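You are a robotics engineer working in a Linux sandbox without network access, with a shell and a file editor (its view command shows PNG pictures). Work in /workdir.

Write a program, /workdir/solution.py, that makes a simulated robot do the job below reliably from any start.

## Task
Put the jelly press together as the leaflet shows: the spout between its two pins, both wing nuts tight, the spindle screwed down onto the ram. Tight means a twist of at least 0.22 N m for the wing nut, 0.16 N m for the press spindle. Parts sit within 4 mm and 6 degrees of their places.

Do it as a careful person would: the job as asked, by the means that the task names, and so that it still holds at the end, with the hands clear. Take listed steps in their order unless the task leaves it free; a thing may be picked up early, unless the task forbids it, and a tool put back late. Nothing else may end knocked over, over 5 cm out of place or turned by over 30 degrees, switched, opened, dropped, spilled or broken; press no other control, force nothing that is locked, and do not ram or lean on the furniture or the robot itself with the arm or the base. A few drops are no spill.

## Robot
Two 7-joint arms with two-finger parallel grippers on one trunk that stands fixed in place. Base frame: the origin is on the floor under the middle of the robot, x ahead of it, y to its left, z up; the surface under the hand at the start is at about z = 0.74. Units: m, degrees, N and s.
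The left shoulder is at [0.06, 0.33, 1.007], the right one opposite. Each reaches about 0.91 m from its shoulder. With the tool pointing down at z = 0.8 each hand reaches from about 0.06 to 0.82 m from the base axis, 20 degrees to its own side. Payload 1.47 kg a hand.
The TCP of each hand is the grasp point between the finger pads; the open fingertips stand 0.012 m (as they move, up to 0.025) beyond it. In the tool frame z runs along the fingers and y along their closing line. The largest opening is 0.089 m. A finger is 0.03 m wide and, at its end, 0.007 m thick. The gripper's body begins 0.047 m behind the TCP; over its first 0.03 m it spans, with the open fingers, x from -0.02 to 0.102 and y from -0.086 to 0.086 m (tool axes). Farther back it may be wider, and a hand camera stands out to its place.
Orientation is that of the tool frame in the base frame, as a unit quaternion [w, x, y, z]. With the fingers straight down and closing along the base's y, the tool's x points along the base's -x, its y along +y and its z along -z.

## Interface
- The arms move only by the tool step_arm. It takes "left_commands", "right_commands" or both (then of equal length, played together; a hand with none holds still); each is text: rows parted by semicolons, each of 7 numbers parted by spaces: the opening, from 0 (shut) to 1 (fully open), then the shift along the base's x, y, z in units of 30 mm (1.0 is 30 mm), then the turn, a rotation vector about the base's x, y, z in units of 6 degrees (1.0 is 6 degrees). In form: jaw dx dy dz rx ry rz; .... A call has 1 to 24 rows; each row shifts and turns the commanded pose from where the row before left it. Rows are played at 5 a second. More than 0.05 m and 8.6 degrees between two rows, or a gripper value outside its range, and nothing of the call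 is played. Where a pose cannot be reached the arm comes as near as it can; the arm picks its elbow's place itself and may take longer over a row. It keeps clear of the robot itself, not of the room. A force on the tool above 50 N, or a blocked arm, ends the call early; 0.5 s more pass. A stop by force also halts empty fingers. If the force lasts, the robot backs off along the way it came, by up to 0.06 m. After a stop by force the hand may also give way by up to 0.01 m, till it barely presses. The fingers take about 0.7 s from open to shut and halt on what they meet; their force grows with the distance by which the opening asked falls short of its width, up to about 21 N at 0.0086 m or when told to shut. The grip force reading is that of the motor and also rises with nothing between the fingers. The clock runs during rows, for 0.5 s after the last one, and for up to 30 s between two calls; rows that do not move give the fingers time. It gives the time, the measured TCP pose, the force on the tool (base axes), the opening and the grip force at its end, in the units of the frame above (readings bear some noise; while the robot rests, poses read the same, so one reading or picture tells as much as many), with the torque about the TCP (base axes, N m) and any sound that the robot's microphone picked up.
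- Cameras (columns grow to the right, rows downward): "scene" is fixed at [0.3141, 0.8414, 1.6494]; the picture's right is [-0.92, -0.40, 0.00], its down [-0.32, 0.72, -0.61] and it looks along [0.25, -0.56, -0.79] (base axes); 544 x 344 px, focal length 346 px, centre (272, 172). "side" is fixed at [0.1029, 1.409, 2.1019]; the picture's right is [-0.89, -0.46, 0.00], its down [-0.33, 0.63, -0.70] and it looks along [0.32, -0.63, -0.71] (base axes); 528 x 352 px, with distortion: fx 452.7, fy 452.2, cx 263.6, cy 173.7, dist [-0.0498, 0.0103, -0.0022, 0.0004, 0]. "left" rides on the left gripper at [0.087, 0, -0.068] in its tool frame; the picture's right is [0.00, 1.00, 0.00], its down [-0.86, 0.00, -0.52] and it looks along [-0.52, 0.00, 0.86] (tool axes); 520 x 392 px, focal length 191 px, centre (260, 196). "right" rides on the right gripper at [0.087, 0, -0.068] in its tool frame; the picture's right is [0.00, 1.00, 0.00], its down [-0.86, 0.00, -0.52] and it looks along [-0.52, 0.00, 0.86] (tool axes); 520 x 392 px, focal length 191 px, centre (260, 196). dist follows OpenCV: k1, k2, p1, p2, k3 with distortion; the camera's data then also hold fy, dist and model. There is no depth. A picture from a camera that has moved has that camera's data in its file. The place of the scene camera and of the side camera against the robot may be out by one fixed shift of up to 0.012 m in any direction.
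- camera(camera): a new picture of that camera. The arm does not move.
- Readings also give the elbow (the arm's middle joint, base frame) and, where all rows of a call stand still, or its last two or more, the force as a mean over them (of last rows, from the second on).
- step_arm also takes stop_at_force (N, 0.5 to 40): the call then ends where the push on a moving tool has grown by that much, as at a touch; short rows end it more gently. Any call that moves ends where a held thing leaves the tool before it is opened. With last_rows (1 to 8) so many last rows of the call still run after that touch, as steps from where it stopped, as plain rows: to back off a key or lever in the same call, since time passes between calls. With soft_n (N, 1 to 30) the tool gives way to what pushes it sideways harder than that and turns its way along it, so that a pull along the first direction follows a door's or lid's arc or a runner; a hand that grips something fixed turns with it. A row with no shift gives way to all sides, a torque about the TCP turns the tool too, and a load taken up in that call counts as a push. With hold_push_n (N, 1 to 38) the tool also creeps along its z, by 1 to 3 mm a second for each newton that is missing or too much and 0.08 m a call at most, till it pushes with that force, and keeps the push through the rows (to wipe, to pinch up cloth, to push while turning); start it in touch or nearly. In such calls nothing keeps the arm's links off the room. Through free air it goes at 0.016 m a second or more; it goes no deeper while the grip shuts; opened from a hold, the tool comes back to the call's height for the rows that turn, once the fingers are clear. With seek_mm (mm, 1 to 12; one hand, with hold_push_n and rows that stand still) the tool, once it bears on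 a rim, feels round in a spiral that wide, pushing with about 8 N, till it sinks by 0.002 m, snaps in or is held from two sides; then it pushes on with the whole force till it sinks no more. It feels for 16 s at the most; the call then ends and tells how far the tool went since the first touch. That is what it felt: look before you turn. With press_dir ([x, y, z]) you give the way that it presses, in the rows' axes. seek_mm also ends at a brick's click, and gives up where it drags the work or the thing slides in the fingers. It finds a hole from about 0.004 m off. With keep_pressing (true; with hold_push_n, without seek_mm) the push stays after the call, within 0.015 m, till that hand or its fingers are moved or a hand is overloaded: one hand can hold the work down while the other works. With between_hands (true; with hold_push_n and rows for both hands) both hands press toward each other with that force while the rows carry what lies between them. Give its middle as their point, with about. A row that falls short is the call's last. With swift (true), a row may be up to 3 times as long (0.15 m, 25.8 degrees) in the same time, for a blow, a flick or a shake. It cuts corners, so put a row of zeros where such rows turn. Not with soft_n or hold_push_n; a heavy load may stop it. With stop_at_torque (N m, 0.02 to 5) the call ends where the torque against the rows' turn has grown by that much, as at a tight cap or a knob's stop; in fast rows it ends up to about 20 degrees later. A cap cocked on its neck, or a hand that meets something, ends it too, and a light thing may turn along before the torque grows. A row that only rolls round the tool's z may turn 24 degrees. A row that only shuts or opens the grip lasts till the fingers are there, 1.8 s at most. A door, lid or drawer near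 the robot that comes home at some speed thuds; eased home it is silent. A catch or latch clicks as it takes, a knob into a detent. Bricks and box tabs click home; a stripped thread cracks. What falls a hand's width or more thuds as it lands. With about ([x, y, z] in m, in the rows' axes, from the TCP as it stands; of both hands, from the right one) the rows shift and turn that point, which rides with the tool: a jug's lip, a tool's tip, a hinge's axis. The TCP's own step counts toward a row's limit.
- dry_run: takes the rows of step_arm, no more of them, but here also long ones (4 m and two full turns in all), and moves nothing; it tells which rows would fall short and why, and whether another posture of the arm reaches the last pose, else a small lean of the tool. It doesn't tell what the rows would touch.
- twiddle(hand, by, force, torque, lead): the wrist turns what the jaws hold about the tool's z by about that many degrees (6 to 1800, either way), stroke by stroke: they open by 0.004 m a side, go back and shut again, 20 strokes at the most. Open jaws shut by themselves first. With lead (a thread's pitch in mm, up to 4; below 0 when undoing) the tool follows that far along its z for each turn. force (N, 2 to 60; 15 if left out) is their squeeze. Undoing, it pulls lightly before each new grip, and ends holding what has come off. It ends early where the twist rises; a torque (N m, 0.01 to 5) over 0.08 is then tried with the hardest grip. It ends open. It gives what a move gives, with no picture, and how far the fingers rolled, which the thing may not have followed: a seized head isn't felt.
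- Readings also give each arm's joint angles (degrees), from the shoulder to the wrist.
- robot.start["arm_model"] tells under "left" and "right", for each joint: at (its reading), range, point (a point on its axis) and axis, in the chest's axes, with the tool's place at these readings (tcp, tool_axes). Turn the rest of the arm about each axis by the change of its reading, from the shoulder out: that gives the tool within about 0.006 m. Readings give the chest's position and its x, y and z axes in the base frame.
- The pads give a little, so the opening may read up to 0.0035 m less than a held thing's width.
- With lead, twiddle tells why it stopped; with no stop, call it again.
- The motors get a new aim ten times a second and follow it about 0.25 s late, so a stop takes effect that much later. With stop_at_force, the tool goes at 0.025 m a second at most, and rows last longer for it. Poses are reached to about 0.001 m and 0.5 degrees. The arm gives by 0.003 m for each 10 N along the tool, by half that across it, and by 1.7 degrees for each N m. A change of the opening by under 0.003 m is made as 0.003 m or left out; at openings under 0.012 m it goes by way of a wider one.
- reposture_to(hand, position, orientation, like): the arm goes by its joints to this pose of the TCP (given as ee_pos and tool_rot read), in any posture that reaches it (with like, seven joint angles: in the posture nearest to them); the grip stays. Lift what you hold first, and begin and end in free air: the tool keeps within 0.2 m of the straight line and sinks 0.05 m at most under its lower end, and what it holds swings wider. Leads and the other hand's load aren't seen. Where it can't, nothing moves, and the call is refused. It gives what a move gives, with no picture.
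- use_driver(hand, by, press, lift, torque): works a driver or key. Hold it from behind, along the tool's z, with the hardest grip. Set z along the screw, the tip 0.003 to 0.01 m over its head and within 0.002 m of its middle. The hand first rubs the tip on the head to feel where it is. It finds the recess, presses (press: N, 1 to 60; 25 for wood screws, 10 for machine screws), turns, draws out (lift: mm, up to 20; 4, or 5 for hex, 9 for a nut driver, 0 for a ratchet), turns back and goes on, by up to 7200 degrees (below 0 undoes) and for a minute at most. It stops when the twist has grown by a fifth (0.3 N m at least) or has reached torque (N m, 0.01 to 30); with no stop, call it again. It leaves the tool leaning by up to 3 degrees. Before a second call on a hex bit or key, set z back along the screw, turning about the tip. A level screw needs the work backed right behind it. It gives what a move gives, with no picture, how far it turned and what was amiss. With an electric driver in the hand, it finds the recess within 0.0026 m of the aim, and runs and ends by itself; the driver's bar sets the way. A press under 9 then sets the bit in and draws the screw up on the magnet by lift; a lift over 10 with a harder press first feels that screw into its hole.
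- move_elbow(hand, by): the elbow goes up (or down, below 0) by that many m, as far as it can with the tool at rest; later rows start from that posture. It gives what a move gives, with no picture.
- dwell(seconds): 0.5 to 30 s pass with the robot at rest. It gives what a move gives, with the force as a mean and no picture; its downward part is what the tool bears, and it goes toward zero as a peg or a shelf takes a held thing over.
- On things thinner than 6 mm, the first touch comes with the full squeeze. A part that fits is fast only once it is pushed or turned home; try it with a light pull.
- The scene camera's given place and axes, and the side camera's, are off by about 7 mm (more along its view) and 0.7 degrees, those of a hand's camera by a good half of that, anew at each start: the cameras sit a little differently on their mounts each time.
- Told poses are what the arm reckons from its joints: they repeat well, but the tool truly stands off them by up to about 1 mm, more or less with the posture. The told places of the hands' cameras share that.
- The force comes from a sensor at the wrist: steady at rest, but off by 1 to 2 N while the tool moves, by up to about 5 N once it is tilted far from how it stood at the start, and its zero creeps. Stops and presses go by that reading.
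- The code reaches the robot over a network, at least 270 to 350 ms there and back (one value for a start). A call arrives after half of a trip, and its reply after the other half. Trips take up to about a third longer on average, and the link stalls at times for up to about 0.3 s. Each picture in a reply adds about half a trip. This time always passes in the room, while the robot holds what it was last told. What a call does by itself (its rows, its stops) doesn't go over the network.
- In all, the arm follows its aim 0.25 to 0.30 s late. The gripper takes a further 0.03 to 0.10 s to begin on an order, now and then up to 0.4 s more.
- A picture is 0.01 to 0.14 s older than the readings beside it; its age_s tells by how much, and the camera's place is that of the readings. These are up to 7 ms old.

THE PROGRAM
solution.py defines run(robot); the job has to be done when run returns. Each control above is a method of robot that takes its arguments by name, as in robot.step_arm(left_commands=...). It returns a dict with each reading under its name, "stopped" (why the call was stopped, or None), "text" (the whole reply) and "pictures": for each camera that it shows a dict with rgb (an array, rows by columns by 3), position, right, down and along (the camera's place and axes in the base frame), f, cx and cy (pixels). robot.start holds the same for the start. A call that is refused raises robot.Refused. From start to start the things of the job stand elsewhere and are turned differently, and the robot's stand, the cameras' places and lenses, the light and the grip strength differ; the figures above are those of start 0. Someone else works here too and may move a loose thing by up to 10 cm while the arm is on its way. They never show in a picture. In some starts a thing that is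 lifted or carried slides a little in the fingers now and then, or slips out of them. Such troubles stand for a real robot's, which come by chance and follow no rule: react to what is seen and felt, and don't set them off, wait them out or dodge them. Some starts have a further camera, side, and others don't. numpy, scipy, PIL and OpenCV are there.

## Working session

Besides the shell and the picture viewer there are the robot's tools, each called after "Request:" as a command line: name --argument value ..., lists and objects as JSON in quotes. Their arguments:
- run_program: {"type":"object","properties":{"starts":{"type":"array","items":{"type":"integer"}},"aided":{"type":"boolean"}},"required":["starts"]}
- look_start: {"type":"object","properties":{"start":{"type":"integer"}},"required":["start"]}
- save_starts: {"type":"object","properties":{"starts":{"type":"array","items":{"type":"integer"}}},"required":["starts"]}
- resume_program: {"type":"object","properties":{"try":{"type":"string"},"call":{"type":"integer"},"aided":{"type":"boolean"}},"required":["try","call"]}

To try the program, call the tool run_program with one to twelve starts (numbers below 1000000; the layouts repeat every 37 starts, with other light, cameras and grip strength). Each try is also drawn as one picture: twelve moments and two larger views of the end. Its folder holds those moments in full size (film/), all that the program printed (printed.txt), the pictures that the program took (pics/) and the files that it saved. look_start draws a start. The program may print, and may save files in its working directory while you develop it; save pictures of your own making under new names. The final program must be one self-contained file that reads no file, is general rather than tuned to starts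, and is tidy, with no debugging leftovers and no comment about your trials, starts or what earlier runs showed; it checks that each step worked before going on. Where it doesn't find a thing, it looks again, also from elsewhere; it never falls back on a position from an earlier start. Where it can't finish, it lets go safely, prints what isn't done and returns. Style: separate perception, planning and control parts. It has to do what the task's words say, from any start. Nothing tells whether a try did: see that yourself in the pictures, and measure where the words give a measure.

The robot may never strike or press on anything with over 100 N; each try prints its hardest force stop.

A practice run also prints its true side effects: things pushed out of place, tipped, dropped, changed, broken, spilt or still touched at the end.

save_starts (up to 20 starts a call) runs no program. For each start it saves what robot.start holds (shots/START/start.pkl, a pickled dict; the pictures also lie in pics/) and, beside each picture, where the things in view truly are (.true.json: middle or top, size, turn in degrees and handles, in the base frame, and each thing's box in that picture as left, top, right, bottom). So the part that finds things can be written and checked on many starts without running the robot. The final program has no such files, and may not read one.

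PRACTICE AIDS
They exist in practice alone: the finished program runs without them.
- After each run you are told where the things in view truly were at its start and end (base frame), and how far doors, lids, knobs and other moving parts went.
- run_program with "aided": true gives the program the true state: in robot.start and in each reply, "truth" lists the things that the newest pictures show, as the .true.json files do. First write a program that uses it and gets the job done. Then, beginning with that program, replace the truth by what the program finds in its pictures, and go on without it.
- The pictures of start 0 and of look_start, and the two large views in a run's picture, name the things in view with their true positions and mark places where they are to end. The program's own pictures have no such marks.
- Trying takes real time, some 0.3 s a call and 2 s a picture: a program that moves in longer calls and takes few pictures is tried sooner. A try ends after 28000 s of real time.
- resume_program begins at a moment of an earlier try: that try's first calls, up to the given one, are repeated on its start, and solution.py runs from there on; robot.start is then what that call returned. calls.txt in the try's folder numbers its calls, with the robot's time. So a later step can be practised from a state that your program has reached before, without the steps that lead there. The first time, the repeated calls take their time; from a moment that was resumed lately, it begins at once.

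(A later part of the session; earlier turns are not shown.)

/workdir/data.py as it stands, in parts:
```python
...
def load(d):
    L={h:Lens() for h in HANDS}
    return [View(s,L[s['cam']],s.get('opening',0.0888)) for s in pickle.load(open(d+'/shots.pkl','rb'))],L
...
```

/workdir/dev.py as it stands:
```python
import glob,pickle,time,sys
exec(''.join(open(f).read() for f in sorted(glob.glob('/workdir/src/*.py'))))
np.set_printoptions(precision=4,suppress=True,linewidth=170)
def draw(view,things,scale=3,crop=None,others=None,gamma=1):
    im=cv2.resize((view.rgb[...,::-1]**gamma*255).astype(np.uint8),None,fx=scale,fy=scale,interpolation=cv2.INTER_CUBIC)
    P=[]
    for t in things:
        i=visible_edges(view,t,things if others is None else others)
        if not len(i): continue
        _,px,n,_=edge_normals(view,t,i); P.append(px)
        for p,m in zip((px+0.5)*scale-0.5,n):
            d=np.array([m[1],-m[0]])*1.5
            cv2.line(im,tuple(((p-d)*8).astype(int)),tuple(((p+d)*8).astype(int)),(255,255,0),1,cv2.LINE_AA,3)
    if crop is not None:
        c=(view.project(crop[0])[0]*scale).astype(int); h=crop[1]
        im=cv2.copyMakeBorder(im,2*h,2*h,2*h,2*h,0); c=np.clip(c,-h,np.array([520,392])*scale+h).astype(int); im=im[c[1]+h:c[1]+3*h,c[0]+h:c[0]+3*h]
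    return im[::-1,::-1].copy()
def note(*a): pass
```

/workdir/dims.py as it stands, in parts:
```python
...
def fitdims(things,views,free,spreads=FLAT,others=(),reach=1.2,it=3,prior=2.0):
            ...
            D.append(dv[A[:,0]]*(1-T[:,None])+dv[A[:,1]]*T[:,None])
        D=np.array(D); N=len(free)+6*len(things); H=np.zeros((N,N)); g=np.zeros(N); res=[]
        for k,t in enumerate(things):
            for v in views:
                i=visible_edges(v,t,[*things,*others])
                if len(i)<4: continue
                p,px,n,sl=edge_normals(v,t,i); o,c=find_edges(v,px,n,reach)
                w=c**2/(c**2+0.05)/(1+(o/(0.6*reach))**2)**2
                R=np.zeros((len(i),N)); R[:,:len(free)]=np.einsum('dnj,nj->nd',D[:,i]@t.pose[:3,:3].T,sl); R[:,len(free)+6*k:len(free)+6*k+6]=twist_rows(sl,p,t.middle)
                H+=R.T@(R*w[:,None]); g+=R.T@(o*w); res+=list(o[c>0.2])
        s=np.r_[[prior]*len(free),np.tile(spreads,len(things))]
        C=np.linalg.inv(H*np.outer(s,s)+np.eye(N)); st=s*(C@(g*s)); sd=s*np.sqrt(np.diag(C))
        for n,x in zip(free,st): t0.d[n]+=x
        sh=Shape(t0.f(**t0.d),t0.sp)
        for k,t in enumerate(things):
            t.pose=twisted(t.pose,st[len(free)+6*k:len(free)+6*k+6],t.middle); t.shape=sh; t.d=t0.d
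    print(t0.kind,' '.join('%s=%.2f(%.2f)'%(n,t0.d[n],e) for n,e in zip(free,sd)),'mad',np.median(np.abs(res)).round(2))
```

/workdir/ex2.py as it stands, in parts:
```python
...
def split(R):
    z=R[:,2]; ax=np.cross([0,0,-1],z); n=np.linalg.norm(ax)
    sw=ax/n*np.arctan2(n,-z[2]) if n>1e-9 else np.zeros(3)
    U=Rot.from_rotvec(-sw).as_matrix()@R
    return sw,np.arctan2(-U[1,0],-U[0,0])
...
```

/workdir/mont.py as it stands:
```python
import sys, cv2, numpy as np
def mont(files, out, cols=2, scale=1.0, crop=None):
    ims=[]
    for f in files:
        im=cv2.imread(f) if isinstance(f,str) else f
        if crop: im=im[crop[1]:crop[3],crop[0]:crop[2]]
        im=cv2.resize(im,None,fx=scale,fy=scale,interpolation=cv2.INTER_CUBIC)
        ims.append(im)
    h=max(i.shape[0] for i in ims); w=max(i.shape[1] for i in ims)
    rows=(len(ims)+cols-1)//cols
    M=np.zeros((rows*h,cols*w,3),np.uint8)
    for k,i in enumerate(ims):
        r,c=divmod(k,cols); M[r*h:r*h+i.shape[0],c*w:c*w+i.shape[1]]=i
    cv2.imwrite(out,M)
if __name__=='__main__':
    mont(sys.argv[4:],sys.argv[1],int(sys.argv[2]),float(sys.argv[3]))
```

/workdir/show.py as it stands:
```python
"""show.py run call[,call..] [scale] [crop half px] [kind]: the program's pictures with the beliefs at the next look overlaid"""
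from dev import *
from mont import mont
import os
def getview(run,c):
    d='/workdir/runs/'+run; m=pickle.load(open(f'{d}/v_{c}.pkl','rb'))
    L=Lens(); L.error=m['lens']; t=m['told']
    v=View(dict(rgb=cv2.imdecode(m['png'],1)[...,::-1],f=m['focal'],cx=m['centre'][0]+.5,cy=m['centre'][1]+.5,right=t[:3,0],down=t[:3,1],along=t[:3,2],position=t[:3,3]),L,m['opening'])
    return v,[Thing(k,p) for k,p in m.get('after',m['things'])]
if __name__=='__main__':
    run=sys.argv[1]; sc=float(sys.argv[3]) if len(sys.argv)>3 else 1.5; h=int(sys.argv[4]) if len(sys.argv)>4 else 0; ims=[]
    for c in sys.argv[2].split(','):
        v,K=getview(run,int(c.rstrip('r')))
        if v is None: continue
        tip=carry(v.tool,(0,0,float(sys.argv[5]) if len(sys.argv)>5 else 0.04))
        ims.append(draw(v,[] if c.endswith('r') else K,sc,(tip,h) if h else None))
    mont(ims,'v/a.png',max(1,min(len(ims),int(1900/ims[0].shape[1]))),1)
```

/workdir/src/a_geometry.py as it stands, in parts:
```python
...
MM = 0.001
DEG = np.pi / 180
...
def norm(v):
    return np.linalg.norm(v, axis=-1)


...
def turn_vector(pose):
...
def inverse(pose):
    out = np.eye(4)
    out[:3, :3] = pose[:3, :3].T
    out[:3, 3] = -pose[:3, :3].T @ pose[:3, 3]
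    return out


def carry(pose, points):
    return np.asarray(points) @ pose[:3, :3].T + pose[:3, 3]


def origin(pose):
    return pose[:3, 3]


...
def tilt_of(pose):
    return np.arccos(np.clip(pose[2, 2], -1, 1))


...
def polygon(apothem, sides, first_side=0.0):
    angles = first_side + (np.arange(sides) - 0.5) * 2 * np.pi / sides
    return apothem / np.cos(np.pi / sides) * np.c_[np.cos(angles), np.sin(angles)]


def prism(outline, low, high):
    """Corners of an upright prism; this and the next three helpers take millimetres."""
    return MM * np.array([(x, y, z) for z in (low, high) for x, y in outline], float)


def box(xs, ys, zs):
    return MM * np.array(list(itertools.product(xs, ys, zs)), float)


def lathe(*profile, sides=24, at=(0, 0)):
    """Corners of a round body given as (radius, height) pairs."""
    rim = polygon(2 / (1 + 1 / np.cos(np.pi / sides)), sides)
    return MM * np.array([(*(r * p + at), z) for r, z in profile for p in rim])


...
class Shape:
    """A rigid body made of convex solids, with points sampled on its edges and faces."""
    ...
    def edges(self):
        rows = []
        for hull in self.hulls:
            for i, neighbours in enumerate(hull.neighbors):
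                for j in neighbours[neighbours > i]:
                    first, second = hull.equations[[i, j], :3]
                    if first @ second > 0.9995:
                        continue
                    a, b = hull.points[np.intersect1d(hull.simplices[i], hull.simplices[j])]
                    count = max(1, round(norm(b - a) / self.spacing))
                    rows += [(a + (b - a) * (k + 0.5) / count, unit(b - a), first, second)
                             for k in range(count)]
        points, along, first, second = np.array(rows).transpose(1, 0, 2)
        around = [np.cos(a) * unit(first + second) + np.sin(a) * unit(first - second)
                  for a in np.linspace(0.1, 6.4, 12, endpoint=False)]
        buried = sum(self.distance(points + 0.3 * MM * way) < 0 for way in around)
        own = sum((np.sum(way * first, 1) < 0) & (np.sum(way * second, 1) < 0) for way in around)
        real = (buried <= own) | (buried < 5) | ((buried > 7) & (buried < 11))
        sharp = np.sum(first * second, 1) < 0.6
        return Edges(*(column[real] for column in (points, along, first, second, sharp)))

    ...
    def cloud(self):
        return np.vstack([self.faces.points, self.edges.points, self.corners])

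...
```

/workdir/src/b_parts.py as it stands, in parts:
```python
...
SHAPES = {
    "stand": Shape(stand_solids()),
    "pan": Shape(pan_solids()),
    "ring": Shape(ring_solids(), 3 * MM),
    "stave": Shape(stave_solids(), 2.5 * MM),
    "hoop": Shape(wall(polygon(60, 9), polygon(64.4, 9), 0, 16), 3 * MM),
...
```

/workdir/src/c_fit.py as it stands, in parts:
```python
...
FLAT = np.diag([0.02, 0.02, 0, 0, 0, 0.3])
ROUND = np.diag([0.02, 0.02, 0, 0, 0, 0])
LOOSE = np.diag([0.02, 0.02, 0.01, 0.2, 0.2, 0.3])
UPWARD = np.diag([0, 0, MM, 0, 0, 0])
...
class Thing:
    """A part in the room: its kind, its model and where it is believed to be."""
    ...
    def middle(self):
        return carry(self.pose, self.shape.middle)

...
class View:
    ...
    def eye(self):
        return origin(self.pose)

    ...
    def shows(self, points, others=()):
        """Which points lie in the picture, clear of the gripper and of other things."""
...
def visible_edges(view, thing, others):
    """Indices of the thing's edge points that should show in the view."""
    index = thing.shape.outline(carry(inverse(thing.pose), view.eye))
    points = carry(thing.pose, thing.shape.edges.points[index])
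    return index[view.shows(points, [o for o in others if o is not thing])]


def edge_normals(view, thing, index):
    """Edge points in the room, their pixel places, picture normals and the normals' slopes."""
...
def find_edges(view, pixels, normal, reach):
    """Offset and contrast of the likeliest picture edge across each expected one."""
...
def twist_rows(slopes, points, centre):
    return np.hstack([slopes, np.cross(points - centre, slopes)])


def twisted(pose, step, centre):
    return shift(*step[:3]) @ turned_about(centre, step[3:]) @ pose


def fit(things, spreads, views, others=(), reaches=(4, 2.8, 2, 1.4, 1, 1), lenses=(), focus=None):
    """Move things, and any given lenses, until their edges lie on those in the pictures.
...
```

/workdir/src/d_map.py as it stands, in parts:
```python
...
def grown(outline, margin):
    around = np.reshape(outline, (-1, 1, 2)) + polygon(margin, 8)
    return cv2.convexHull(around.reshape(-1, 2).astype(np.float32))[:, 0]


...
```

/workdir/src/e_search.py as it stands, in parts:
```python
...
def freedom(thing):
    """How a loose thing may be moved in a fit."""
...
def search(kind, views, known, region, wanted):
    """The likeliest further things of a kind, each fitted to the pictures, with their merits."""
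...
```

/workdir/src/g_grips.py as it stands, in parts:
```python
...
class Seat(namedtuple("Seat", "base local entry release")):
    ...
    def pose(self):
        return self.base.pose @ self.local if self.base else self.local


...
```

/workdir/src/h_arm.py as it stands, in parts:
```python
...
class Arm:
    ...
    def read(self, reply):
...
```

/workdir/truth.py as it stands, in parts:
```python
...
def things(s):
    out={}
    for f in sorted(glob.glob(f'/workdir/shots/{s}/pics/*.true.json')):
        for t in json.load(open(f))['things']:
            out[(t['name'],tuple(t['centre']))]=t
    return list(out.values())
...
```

```bash
cd /workdir && cat > dims2.py <<'E'
from show import *
exec(open('pm.py').read())
import inspect
def defaults(f): return {k:v.default for k,v in inspect.signature(f).parameters.items()}
def make(f,d,pose,sp=3*MM):
    d={**defaults(f),**d}; t=Thing(f.__name__[2:],pose,Shape(f(**d),sp)); t.f=f; t.d=dict(d); t.sp=sp; return t
def views_of(run):
    L={}; out={}
    for f in sorted(glob.glob(f'/workdir/runs/{run}/v_*.pkl'),key=lambda s:int(s.split('_')[-1][:-4])):
        c=int(f.split('_')[-1][:-4]); v,K=getview(run,c); h=pickle.load(open(f,'rb'))['hand']
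        v.lens=L.setdefault(h,v.lens); out[c]=v
    return out,L,K
def fitdims(things,views,free,spread=FLAT,others=(),reach=1.2,it=3,prior=2.0):
    t0=things[0]
    for _ in range(it):
        sh=t0.shape; V=sh.corners; E=sh.edges
        A=np.zeros((len(E.points),2),int); T=np.zeros(len(A))
        for k,(p,a) in enumerate(zip(E.points,E.along)):
            s=(V-p)@a; on=norm(V-p-s[:,None]*a)<1e-7
            i=np.flatnonzero(on&(s<0)); j=np.flatnonzero(on&(s>0)); i=i[s[i].argmax()]; j=j[s[j].argmin()]
            A[k]=i,j; T[k]=-s[i]/(s[j]-s[i])
        D=[]
        for n in free:
            dv=(np.vstack(t0.f(**{**t0.d,n:t0.d[n]+0.01}))-V)/0.01
            D.append(dv[A[:,0]]*(1-T[:,None])+dv[A[:,1]]*T[:,None])
        D=np.array(D); N=len(free)+6*len(things); H=np.zeros((N,N)); g=np.zeros(N); res=[]
        for k,t in enumerate(things):
            for v in views:
                if norm(v.eye-t.middle)>0.33: continue
                i=visible_edges(v,t,[*things,*others])
                if len(i)<4: continue
                p,px,n,sl=edge_normals(v,t,i); o,c=find_edges(v,px,n,reach)
                w=c**2/(c**2+0.05)/(1+(o/(0.6*reach))**2)**2
                R=np.zeros((len(i),N)); R[:,:len(free)]=np.einsum('dnj,nj->nd',D[:,i]@t.pose[:3,:3].T,sl); R[:,len(free)+6*k:len(free)+6*k+6]=twist_rows(sl,p,t.middle)
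                H+=R.T@(R*w[:,None]); g+=R.T@(o*w); res+=list(o[c>0.2])
        s=np.r_[[prior]*len(free),np.tile(np.diag(spread),len(things))]
        C=np.linalg.inv(H*np.outer(s,s)+np.eye(N)); st=s*(C@(g*s)); sd=s*np.sqrt(np.diag(C))
        for n,x in zip(free,st): t0.d[n]+=x
        sh=Shape(t0.f(**t0.d),t0.sp)
        for k,t in enumerate(things):
            t.pose=twisted(t.pose,st[len(free)+6*k:len(free)+6*k+6],t.middle); t.shape=sh; t.d=t0.d
    print(t0.kind,' '.join('%s=%.2f(%.2f)'%(n,t0.d[n],e) for n,e in zip(free,sd)),'mad',np.median(np.abs(res)).round(2))
E
cat >> pm.py <<'E'
def m_pan(ri=88,ro=92,h=19.7,fl=4,ab=43,hv=9,at=40.4,hb=12,sl=122,wi=15.7,wo=18.7,hs=19.7,ht=10):
    def arc(r,z):
        a=np.linspace(np.arcsin(wi/r),2*np.pi-np.arcsin(wi/r),41); return np.c_[r*np.cos(a),r*np.sin(a),0*a+z]*MM
    A=np.array([arc(ri,h),arc(ro,h),arc(ro,0),arc(ri,0)])
    rim=[A[:,i:i+2].reshape(-1,3) for i in range(40)]
    return rim+[lathe((ri+1,0),(ri+1,fl),sides=40),np.vstack([prism(polygon(ab,9),fl-1,hv),prism(polygon(at,9),hb,hb)]),box((80,sl),(-wi,wi),(0,fl))]+[np.vstack([box((ri,),(k*wi,k*wo),(0,hs)),box((sl,),(k*wi,k*wo),(0,ht))]) for k in(1,-1)]
E
cat > d5.py <<'E'
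from dims2 import *
VV,L,K=views_of('015_start117'); V=list(VV.values()); print(list(VV))
G={k:[t for t in K if t.kind==k] for k in SHAPES}
for t in K:
    if t.kind!='pan': fit([t],[freedom(t)],[v for v in V if norm(v.eye-t.middle)<0.35],K)
E0={h:l.error.copy() for h,l in L.items()}
KK=[t for t in K if t.kind!='pan']
fit(KK,[freedom(t) for t in KK],V,K,(1.4,1.4,1,1),list(L.values()))
for h,l in L.items(): d=inverse(E0[h])@l.error; print(h,origin(l.error)/MM,origin(d)/MM,turn_vector(d)/DEG)
pickle.dump(([(t.kind,t.pose) for t in K],{h:l.error for h,l in L.items()}),open('d5.pkl','wb'))
pan=make(m_pan,{},G['pan'][0].pose)
for r in (3,2,1.2): fitdims([pan],V,list(pan.d),others=KK,reach=r)
s=carry(pan.pose,(0.08,0,0.01))
mont([draw(v,[pan],4,(s,300)) for v in V[:6]],'v/a.png',3,1)
E
export OMP_NUM_THREADS=1; time python d5.py
```

```text
[63, 65, 68, 70, 72, 74, 77, 79, 81, 83, 87, 89, 92, 94, 96, 98, 101, 103, 105, 107, 109, 111, 113, 115, 119, 122, 124, 126, 131, 134, 139, 141, 143, 147, 150, 153, 158, 160, 162, 164, 167, 169, 171, 173, 175, 177]
left [-2.0139 -0.7563  4.0837] [ 0.0267 -0.317  -0.3236] [-0.0373 -0.0047 -0.008 ]
right [  1.3109   3.4269 -11.4345] [ 0.4251  0.1687 -0.1858] [ 0.0582 -0.0474 -0.0315]
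pan ri=87.98(0.03) ro=92.17(0.02) h=19.05(0.03) fl=3.93(0.15) ab=43.22(0.11) hv=8.57(0.31) at=39.45(0.46) hb=13.12(0.38) sl=122.02(0.07) wi=15.69(0.07) wo=18.84(0.07) hs=21.46(0.18) ht=7.68(0.18) mad 0.28
pan ri=87.96(0.03) ro=92.20(0.02) h=19.08(0.03) fl=4.01(0.15) ab=43.33(0.11) hv=8.72(0.30) at=39.72(0.52) hb=12.85(0.41) sl=122.02(0.08) wi=15.54(0.07) wo=18.88(0.08) hs=21.97(0.19) ht=7.80(0.18) mad 0.24
pan ri=87.95(0.03) ro=92.22(0.02) h=19.11(0.03) fl=4.04(0.16) ab=43.35(0.11) hv=8.98(0.28) at=39.67(0.68) hb=12.74(0.49) sl=122.05(0.08) wi=15.49(0.08) wo=18.94(0.09) hs=22.05(0.21) ht=7.89(0.19) mad 0.22
real	0m8.318s
user	0m8.155s
sys	0m0.168s
```

View /workdir/v/a.png

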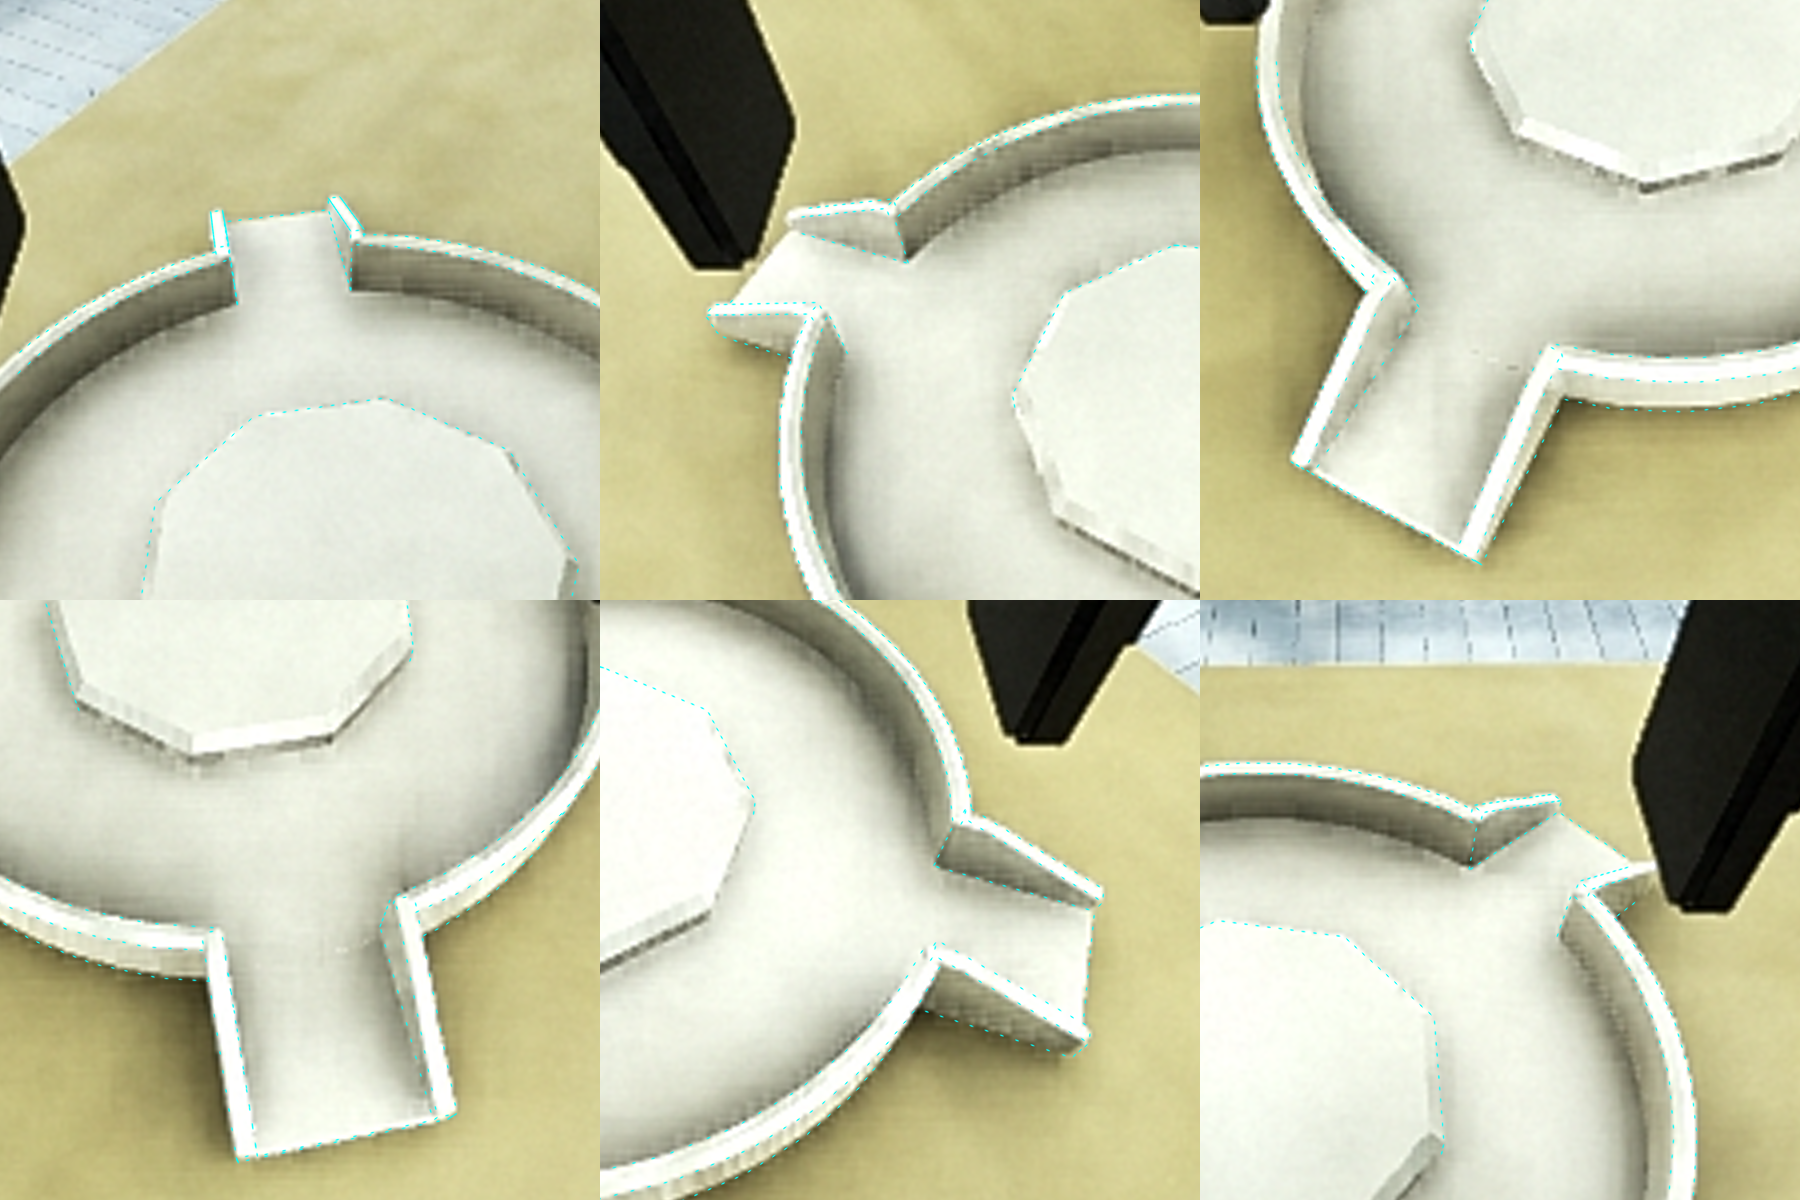

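```bash
cd /workdir && sed -i 's/sharp = np.sum(first \* second, 1) < 0.6/sharp = np.sum(first * second, 1) < 0.78/' src/a_geometry.py && cat > d6.py <<'E'
from dims2 import *
VV,L,K=views_of('015_start117'); V=list(VV.values())
P,E=pickle.load(open('d5.pkl','rb')); K=[Thing(k,p) for k,p in P]
for h in L: L[h].error=E[h]
G={k:[t for t in K if t.kind==k] for k in SHAPES}
def near(t,n): return sorted([v for v in V if v.shows(t.middle[None]).all()],key=lambda v:norm(v.eye-t.middle))[:n]
def oth(*k): return [t for t in K if t.kind not in k]
if __name__=='__main__':
    ring=make(m_ring,dict(ai=44,ao=68,s0=49.7,s1=62.4,sw=16,h=18,fl=4),G['ring'][0].pose)
    hoop=make(m_hoop,dict(ai=60,ao=64.4),G['hoop'][0].pose)
    ram=make(m_ram,dict(r=47.7,h=15,sr=15.4,cr=16,ch=90,top=96),G['ram'][0].pose)
    yoke=make(m_yoke,dict(w0=17.4,w1=10.7,hr=4.8,br=13.4,bi=5.8),G['yoke'][0].pose)
    S=[make(m_stave,dict(w=15.4,t=6,hb=77.5,tw=13.5,tt=3.1,hc=93,cw=12.2,ct=1.6,top=95.3),t.pose,2*MM) for t in G['stave'] if tilt_of(t.pose)<.1]
    for t in S: t.shape,t.d=S[0].shape,S[0].d
    for r in (2,1.2):
        for T in ([ring],[hoop],[ram],[yoke],S): fitdims(T,V,list(T[0].d),ROUND if T[0] is ram else FLAT,others=oth(T[0].kind),reach=r)
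    st=min(S,key=lambda t:norm(t.middle-(0.756,0.268,0.788)))
    mont([draw(v,[t],s,(t.middle+dz*Z,235),oth(t.kind)) for t,s,dz in((ring,2.5,0),(hoop,3,0),(st,6,.03),(ram,3,.01)) for v in near(t,4)],'v/a.png',4,1)
E
export OMP_NUM_THREADS=1; time python d6.py
```

```text
ring ai=43.95(0.03) ao=68.03(0.02) s0=49.84(0.03) s1=62.24(0.03) sw=15.75(0.03) h=17.91(0.02) fl=4.44(0.10) mad 0.19
hoop ai=59.99(0.03) ao=64.27(0.03) h=15.65(0.05) mad 0.31
ram r=47.48(0.04) h=15.25(0.07) sr=15.53(0.05) cr=15.68(0.08) ch=89.24(0.25) top=95.72(0.13) mad 0.39
yoke L=127.43(0.10) w0=17.39(0.08) w1=10.58(0.07) xk=21.72(1.37) h=16.29(0.09) hx=111.88(0.12) hr=5.02(0.09) br=13.48(0.09) bi=6.20(0.12) bh=21.98(0.17) mad 0.2
stave w=15.31(0.02) t=5.87(0.01) hb=77.23(0.04) tw=13.49(0.03) tt=3.01(0.02) hc=93.10(0.10) cw=11.92(0.10) ct=1.38(0.04) top=95.44(0.05) mad 0.39
ring ai=43.93(0.03) ao=68.03(0.02) s0=49.85(0.03) s1=62.22(0.03) sw=15.73(0.03) h=17.91(0.02) fl=4.52(0.10) mad 0.19
hoop ai=60.00(0.03) ao=64.27(0.03) h=15.71(0.05) mad 0.3
ram r=47.47(0.04) h=15.22(0.08) sr=15.59(0.06) cr=15.59(0.09) ch=89.24(2.00) top=95.77(0.14) mad 0.37
yoke L=127.46(0.11) w0=17.45(0.08) w1=10.59(0.07) xk=21.58(1.37) h=16.24(0.09) hx=111.89(0.13) hr=5.03(0.09) br=13.48(0.10) bi=6.20(0.13) bh=21.98(0.17) mad 0.19
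stave w=15.30(0.02) t=5.86(0.01) hb=77.21(0.04) tw=13.47(0.04) tt=2.97(0.03) hc=93.16(0.11) cw=11.65(0.12) ct=1.19(0.05) top=95.42(0.06) mad 0.35
real	0m5.180s
user	0m5.055s
sys	0m0.148s
```

View /workdir/v/a.png

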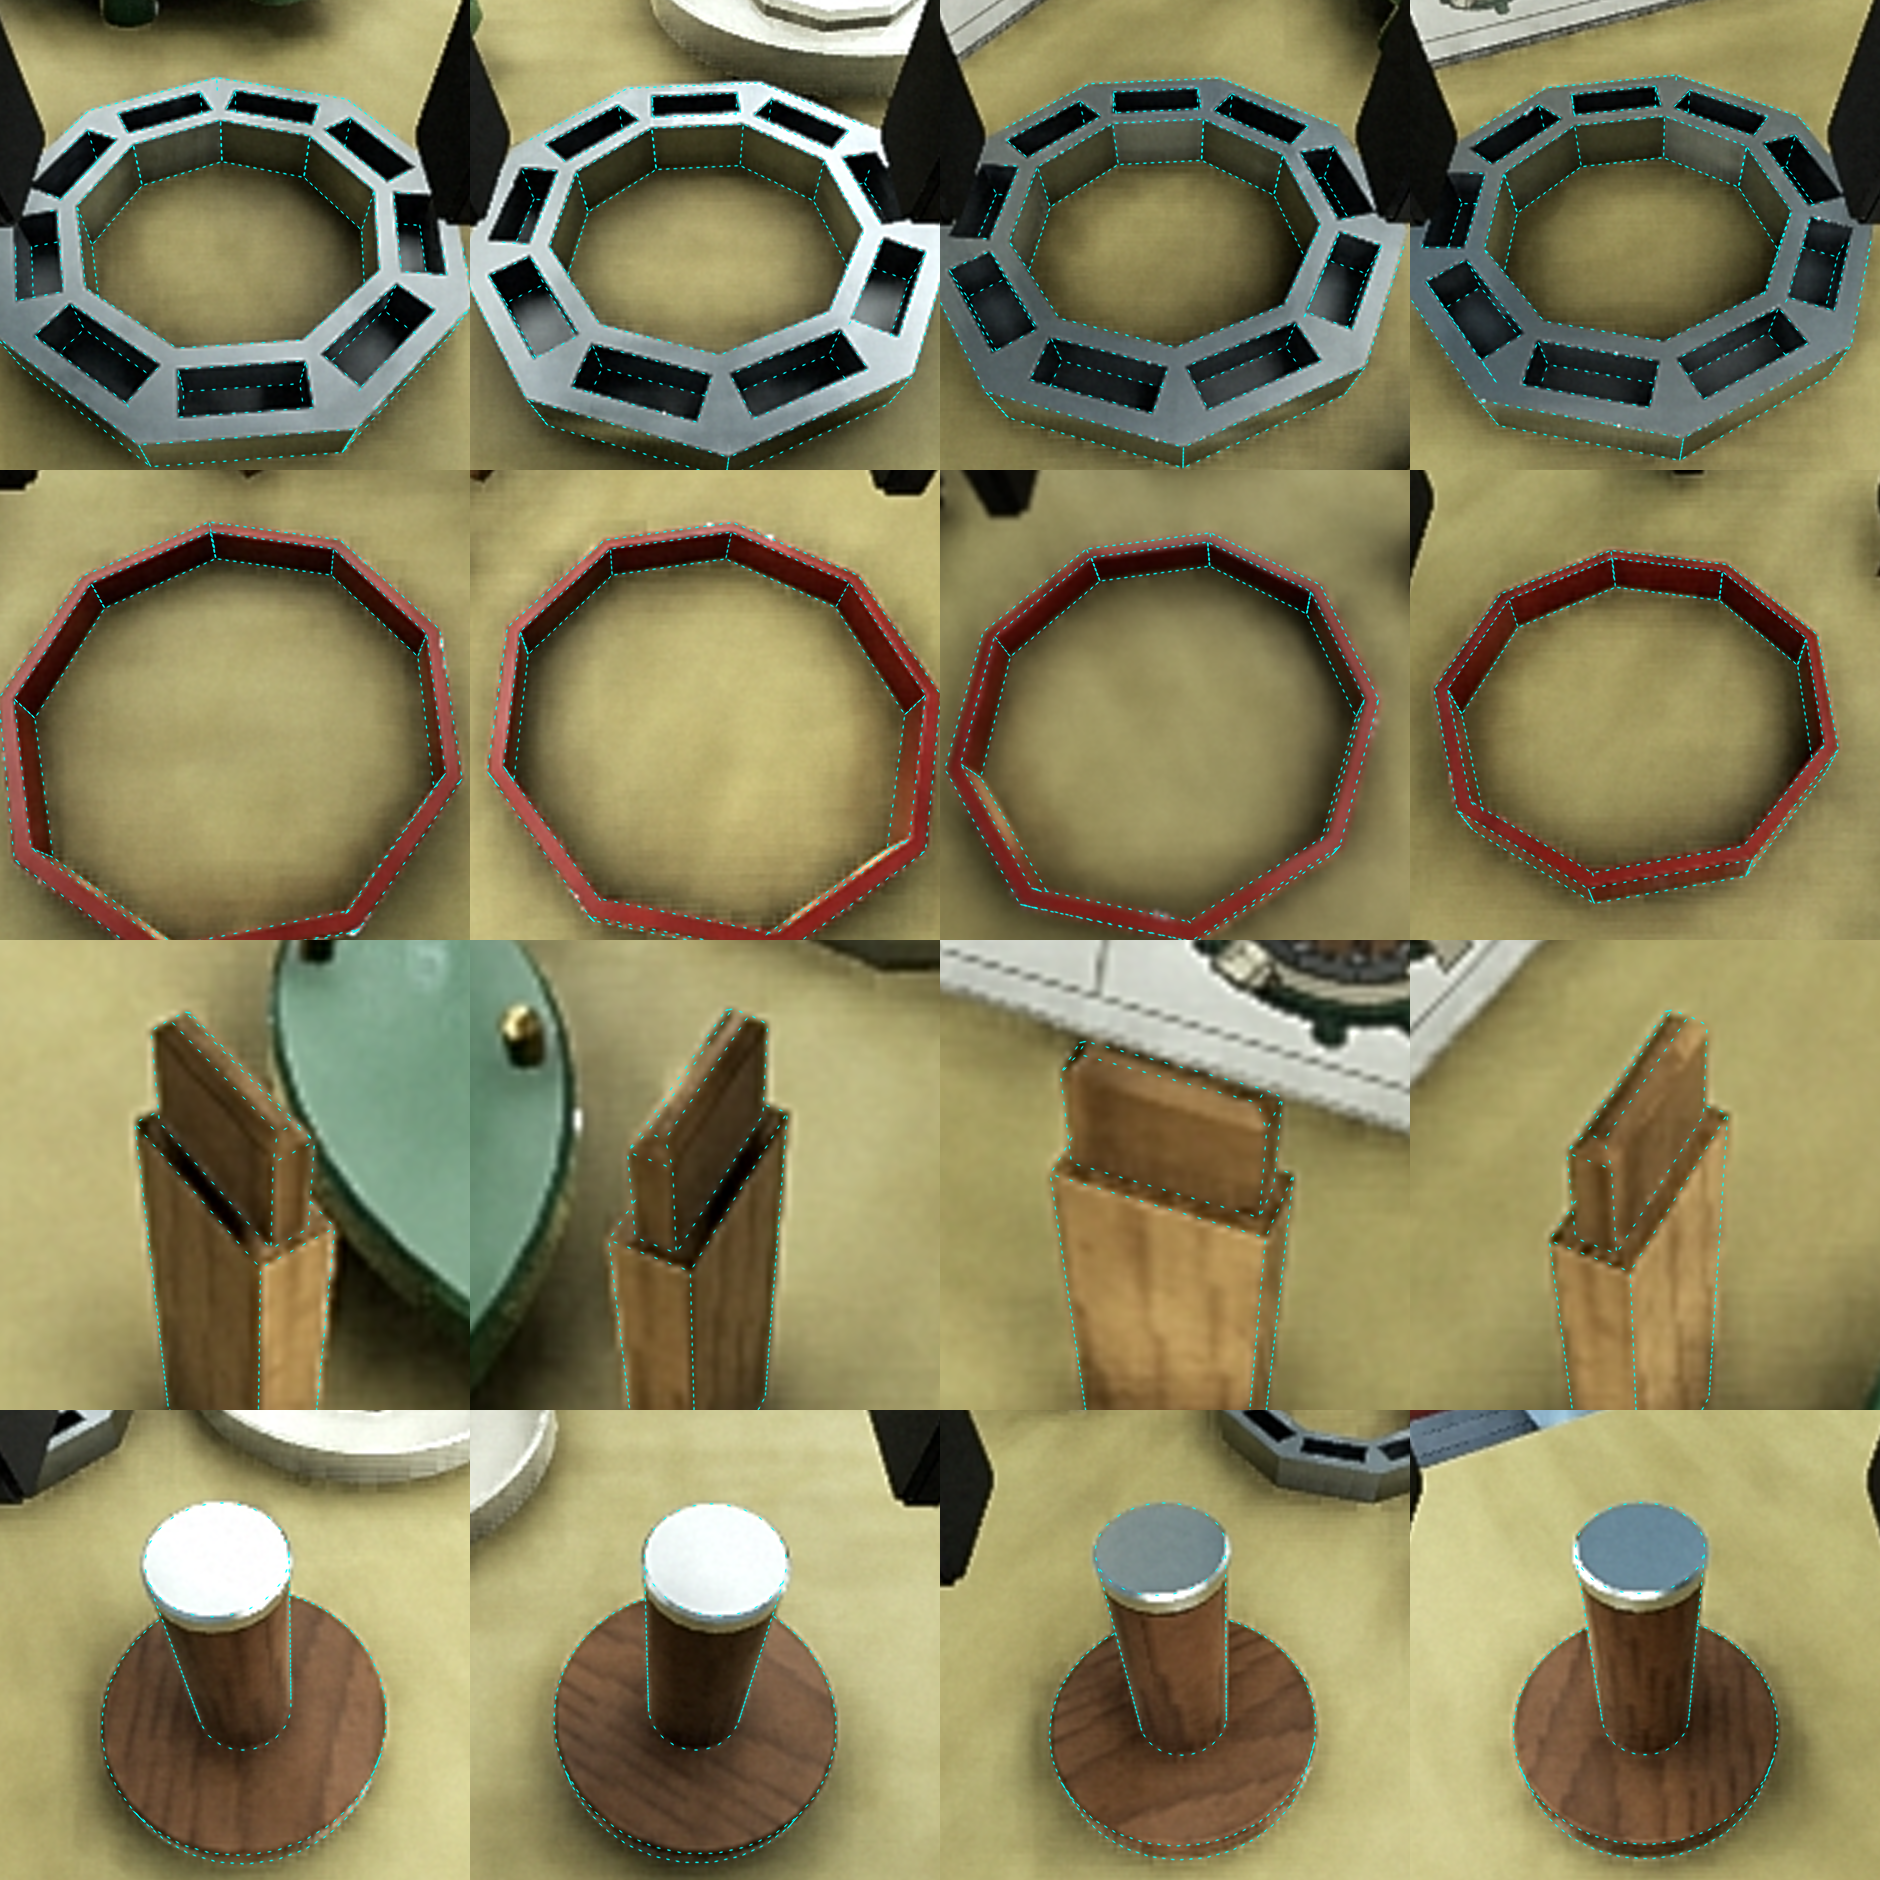

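```bash
cd /workdir && cat > d7.py <<'E'
from d6 import *
b=G['board'][0]; VB=[v for c,v in VV.items() if c>=150]
print(len(VB))
mont([draw(v,[b]+G['washer'],3.6,(carry(b.pose,(-0.04,0,0.01)),310),gamma=.8) for v in VB[:6]]+[draw(v,[b]+G['washer'],2.5,(carry(b.pose,(0.03,0,0.01)),310),gamma=.8) for v in VB[6:9]],'v/a.png',3,1)
E
export OMP_NUM_THREADS=1; time python d7.py
```

```text
12
real	0m0.731s
user	0m0.680s
sys	0m0.063s
```

View /workdir/v/a.png

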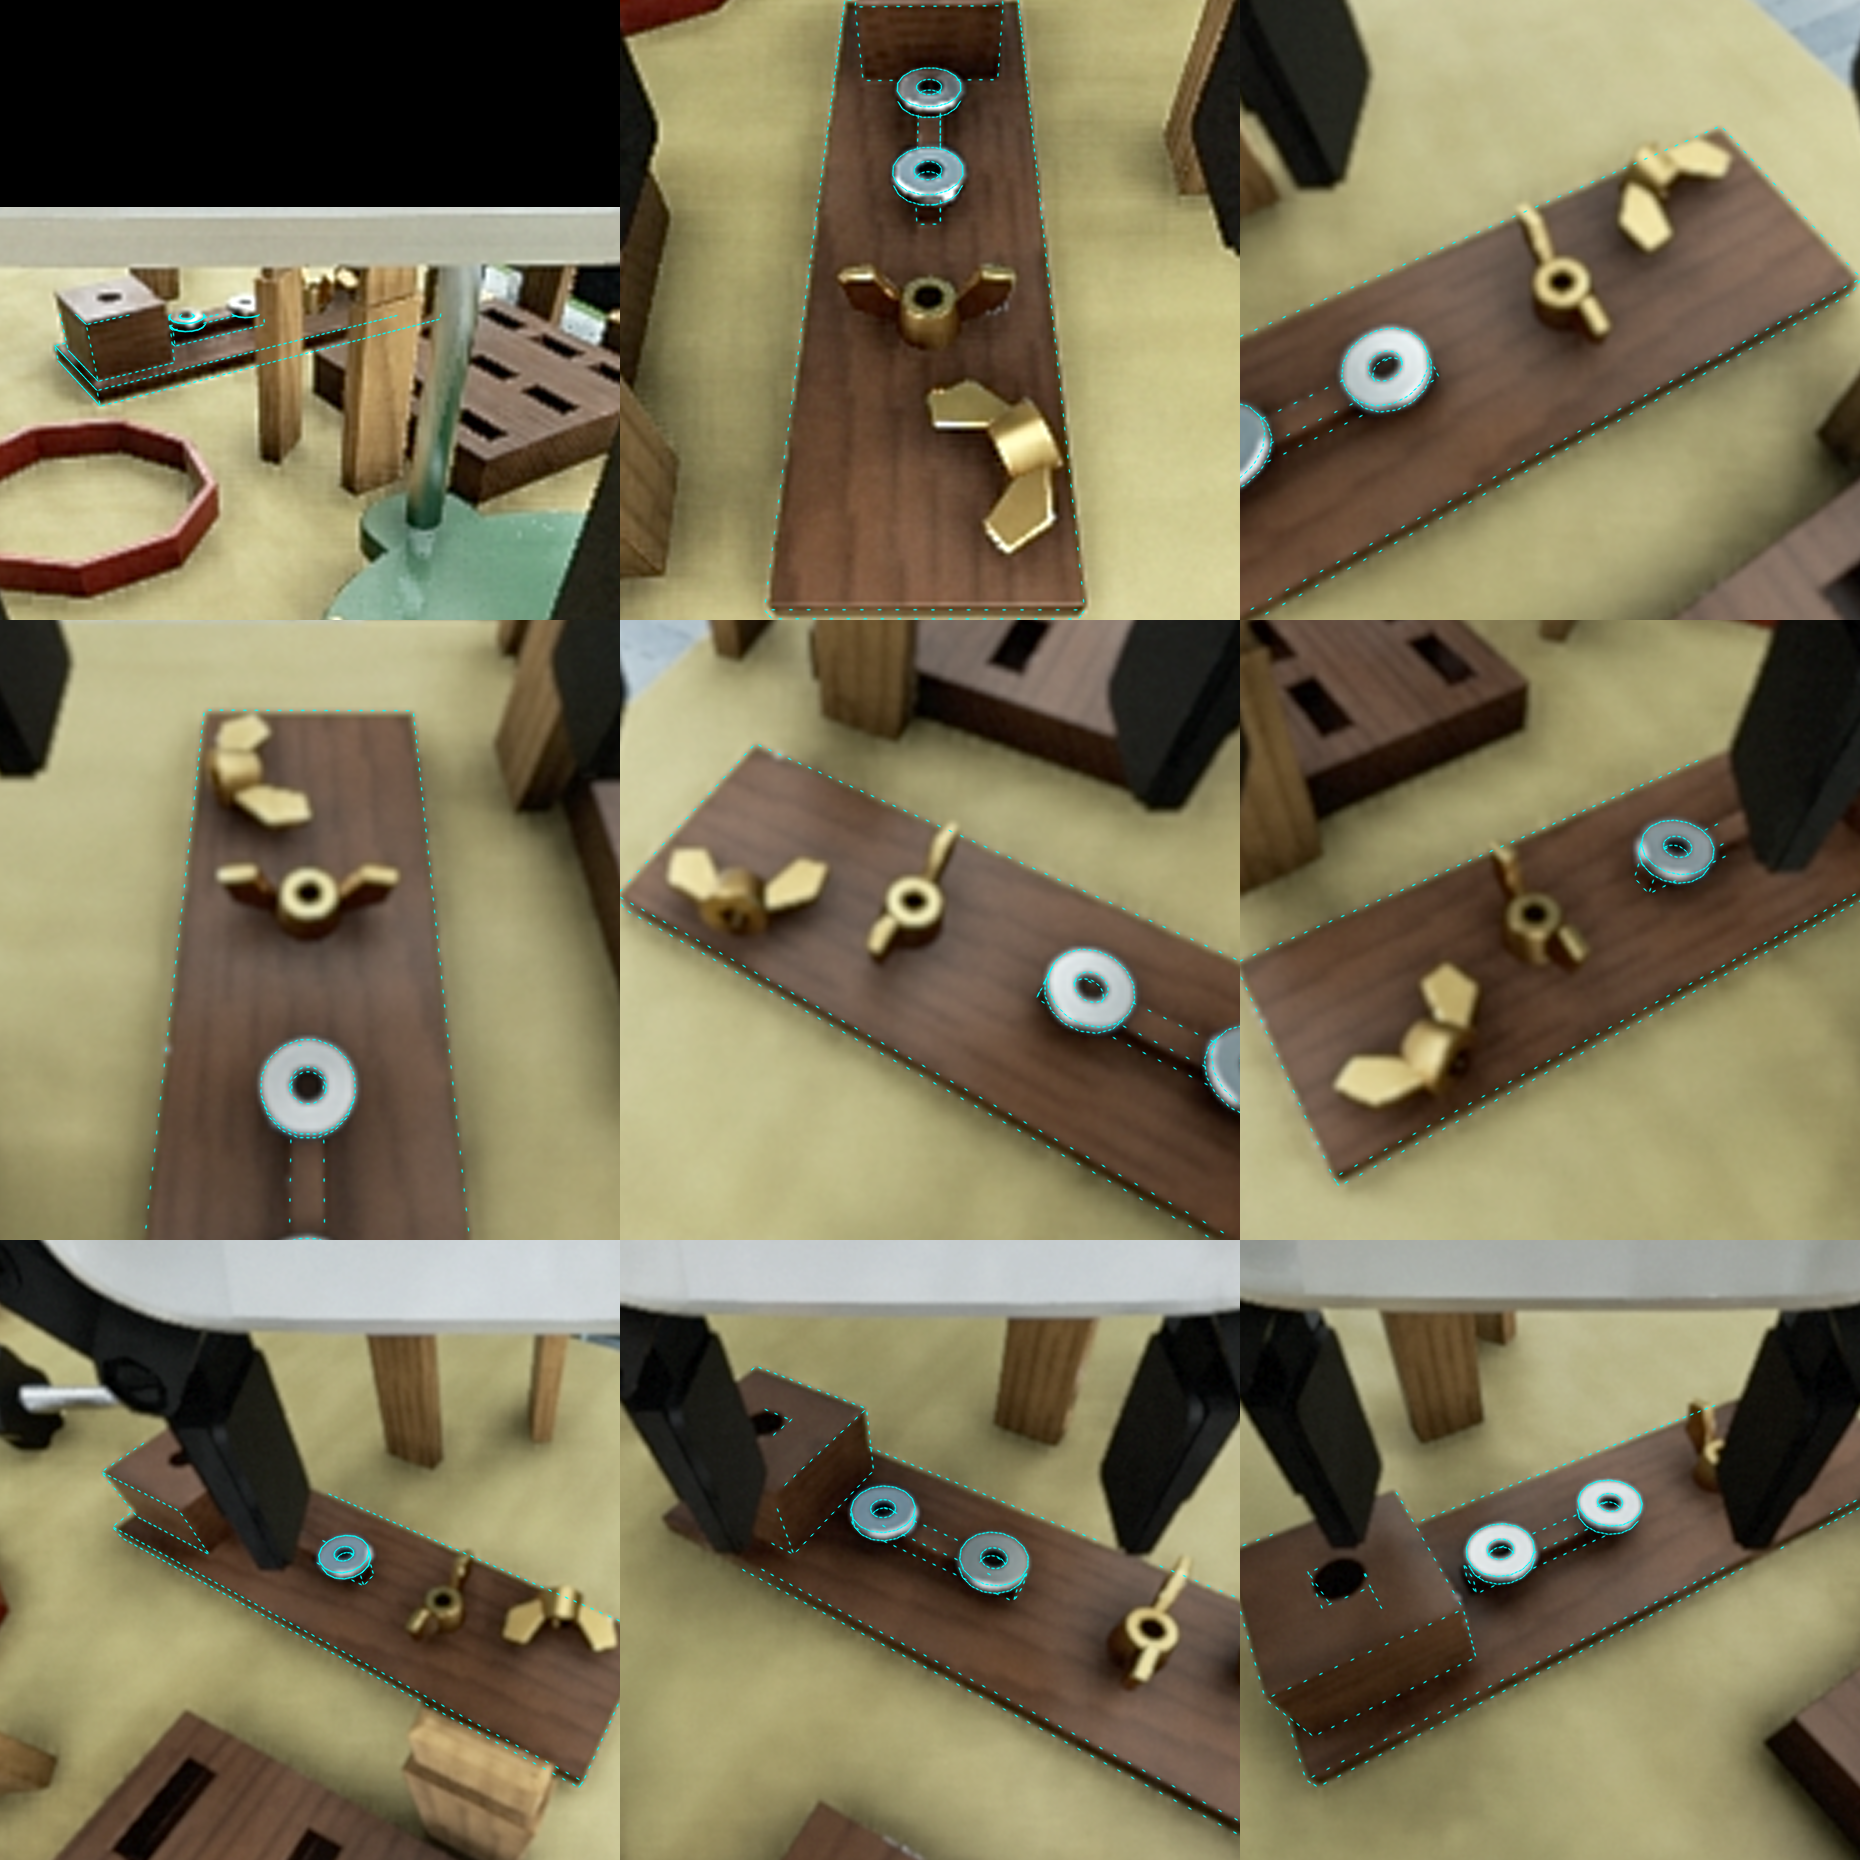

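```bash
cd /workdir && cat > d7.py <<'E'
from d6 import *
b=G['board'][0]; VB=[v for c,v in VV.items() if c>=158]
t0=time.time(); F=search('nut',VB[:5],K,grown(b.cloud[:,:2],0.01),2); print(time.time()-t0,[(round(v,2),t.middle,tilt_of(t.pose)/DEG) for t,v in F])
N=[make(m_nut,dict(rb=9,rt=6.9,h=12.2,ri=4.1,t=1.6,r0=6.6,z0=1.6,r1=21,z1=9.5,r2=22.4,z2=21.2,r3=14.3,z3=22.6,r4=6.2,z4=10.9),t.pose,1.2*MM) for t,v in F[:2]]
N.sort(key=lambda t:tilt_of(t.pose)); N[1].shape,N[1].d=N[0].shape,N[0].d
fit(N,[FLAT+UPWARD*.2,LOOSE*.2],VB,K)
for r in (2,1.2): fitdims(N,VB,list(N[0].d),LOOSE*.02,others=K,reach=r)
for t in N: print(carry(inverse(b.pose),origin(t.pose))/MM,tilt_of(t.pose)/DEG,t.cloud[:,2].min())
W=[make(m_washer,dict(ri=4.2,ro=10.7,h=4),t.pose,1.5*MM) for t in G['washer']]; W[1].shape,W[1].d=W[0].shape,W[0].d
for r in (2,1.2): fitdims(W,VB,list(W[0].d),ROUND+UPWARD,others=[b],reach=r)
for t in W: print(carry(inverse(b.pose),origin(t.pose))/MM)
mont([draw(v,[t],8,(t.middle,230),K,gamma=.8) for t in N for v in VB[:4]],'v/a.png',4,1)
E
export OMP_NUM_THREADS=1; time python d7.py
```

```text
3.0458717346191406 [(np.float64(0.57), array([ 0.4996, -0.1398,  0.759 ]), np.float64(0.0)), (np.float64(0.27), array([ 0.4575, -0.1615,  0.7554]), np.float64(102.0)), (np.float64(0.23), array([ 0.4829, -0.1529,  0.7552]), np.float64(102.0)), (np.float64(0.17), array([ 0.5629, -0.1444,  0.7553]), np.float64(102.0)), (np.float64(0.16), array([ 0.6384, -0.1112,  0.7546]), np.float64(102.0)), (np.float64(0.15), array([ 0.4477, -0.1726,  0.7556]), np.float64(102.0)), (np.float64(0.15), array([ 0.5923, -0.1339,  0.7711]), np.float64(0.0)), (np.float64(0.14), array([ 0.5633, -0.1336,  0.7549]), np.float64(102.0)), (np.float64(0.14), array([ 0.6025, -0.1474,  0.7549]), np.float64(102.0)), (np.float64(0.13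), array([ 0.6375, -0.1683,  0.7542]), np.float64(102.0)), (np.float64(0.12), array([ 0.4322, -0.0986,  0.7462]), np.float64(102.0)), (np.float64(0.12), array([ 0.6121, -0.1259,  0.7551]), np.float64(102.0))]
nut rb=9.06(0.15) rt=7.20(0.06) h=12.33(0.15) ri=3.51(0.07) t=1.67(0.04) r0=6.13(1.80) z0=2.50(0.92) r1=20.44(0.15) z1=9.16(0.23) r2=22.48(0.12) z2=20.49(0.20) r3=14.14(0.14) z3=22.03(0.18) r4=6.03(1.18) z4=11.02(1.62) mad 0.49
nut rb=9.18(0.17) rt=7.21(0.07) h=12.36(0.16) ri=3.50(0.08) t=1.74(0.05) r0=5.85(1.84) z0=3.13(0.84) r1=20.28(0.17) z1=8.97(0.27) r2=22.52(0.14) z2=20.56(0.22) r3=14.12(0.16) z3=21.98(0.20) r4=5.98(1.21) z4=11.06(1.61) mad 0.43
[-44.9749   0.1537   7.524 ] 0.6610235643789083 0.7474175087680203
[-80.967  -29.0021  17.0545] 101.74184168826456 0.7474198622626143
washer ri=3.85(0.05) ro=11.04(0.03) h=0.62(0.13) mad 0.27
washer ri=3.88(0.05) ro=11.06(0.04) h=0.40(0.14) mad 0.28
[ 5.7517  0.2299 18.9857]
[47.7386  0.284  19.1112]
real	0m4.646s
user	0m4.494s
sys	0m0.200s
```

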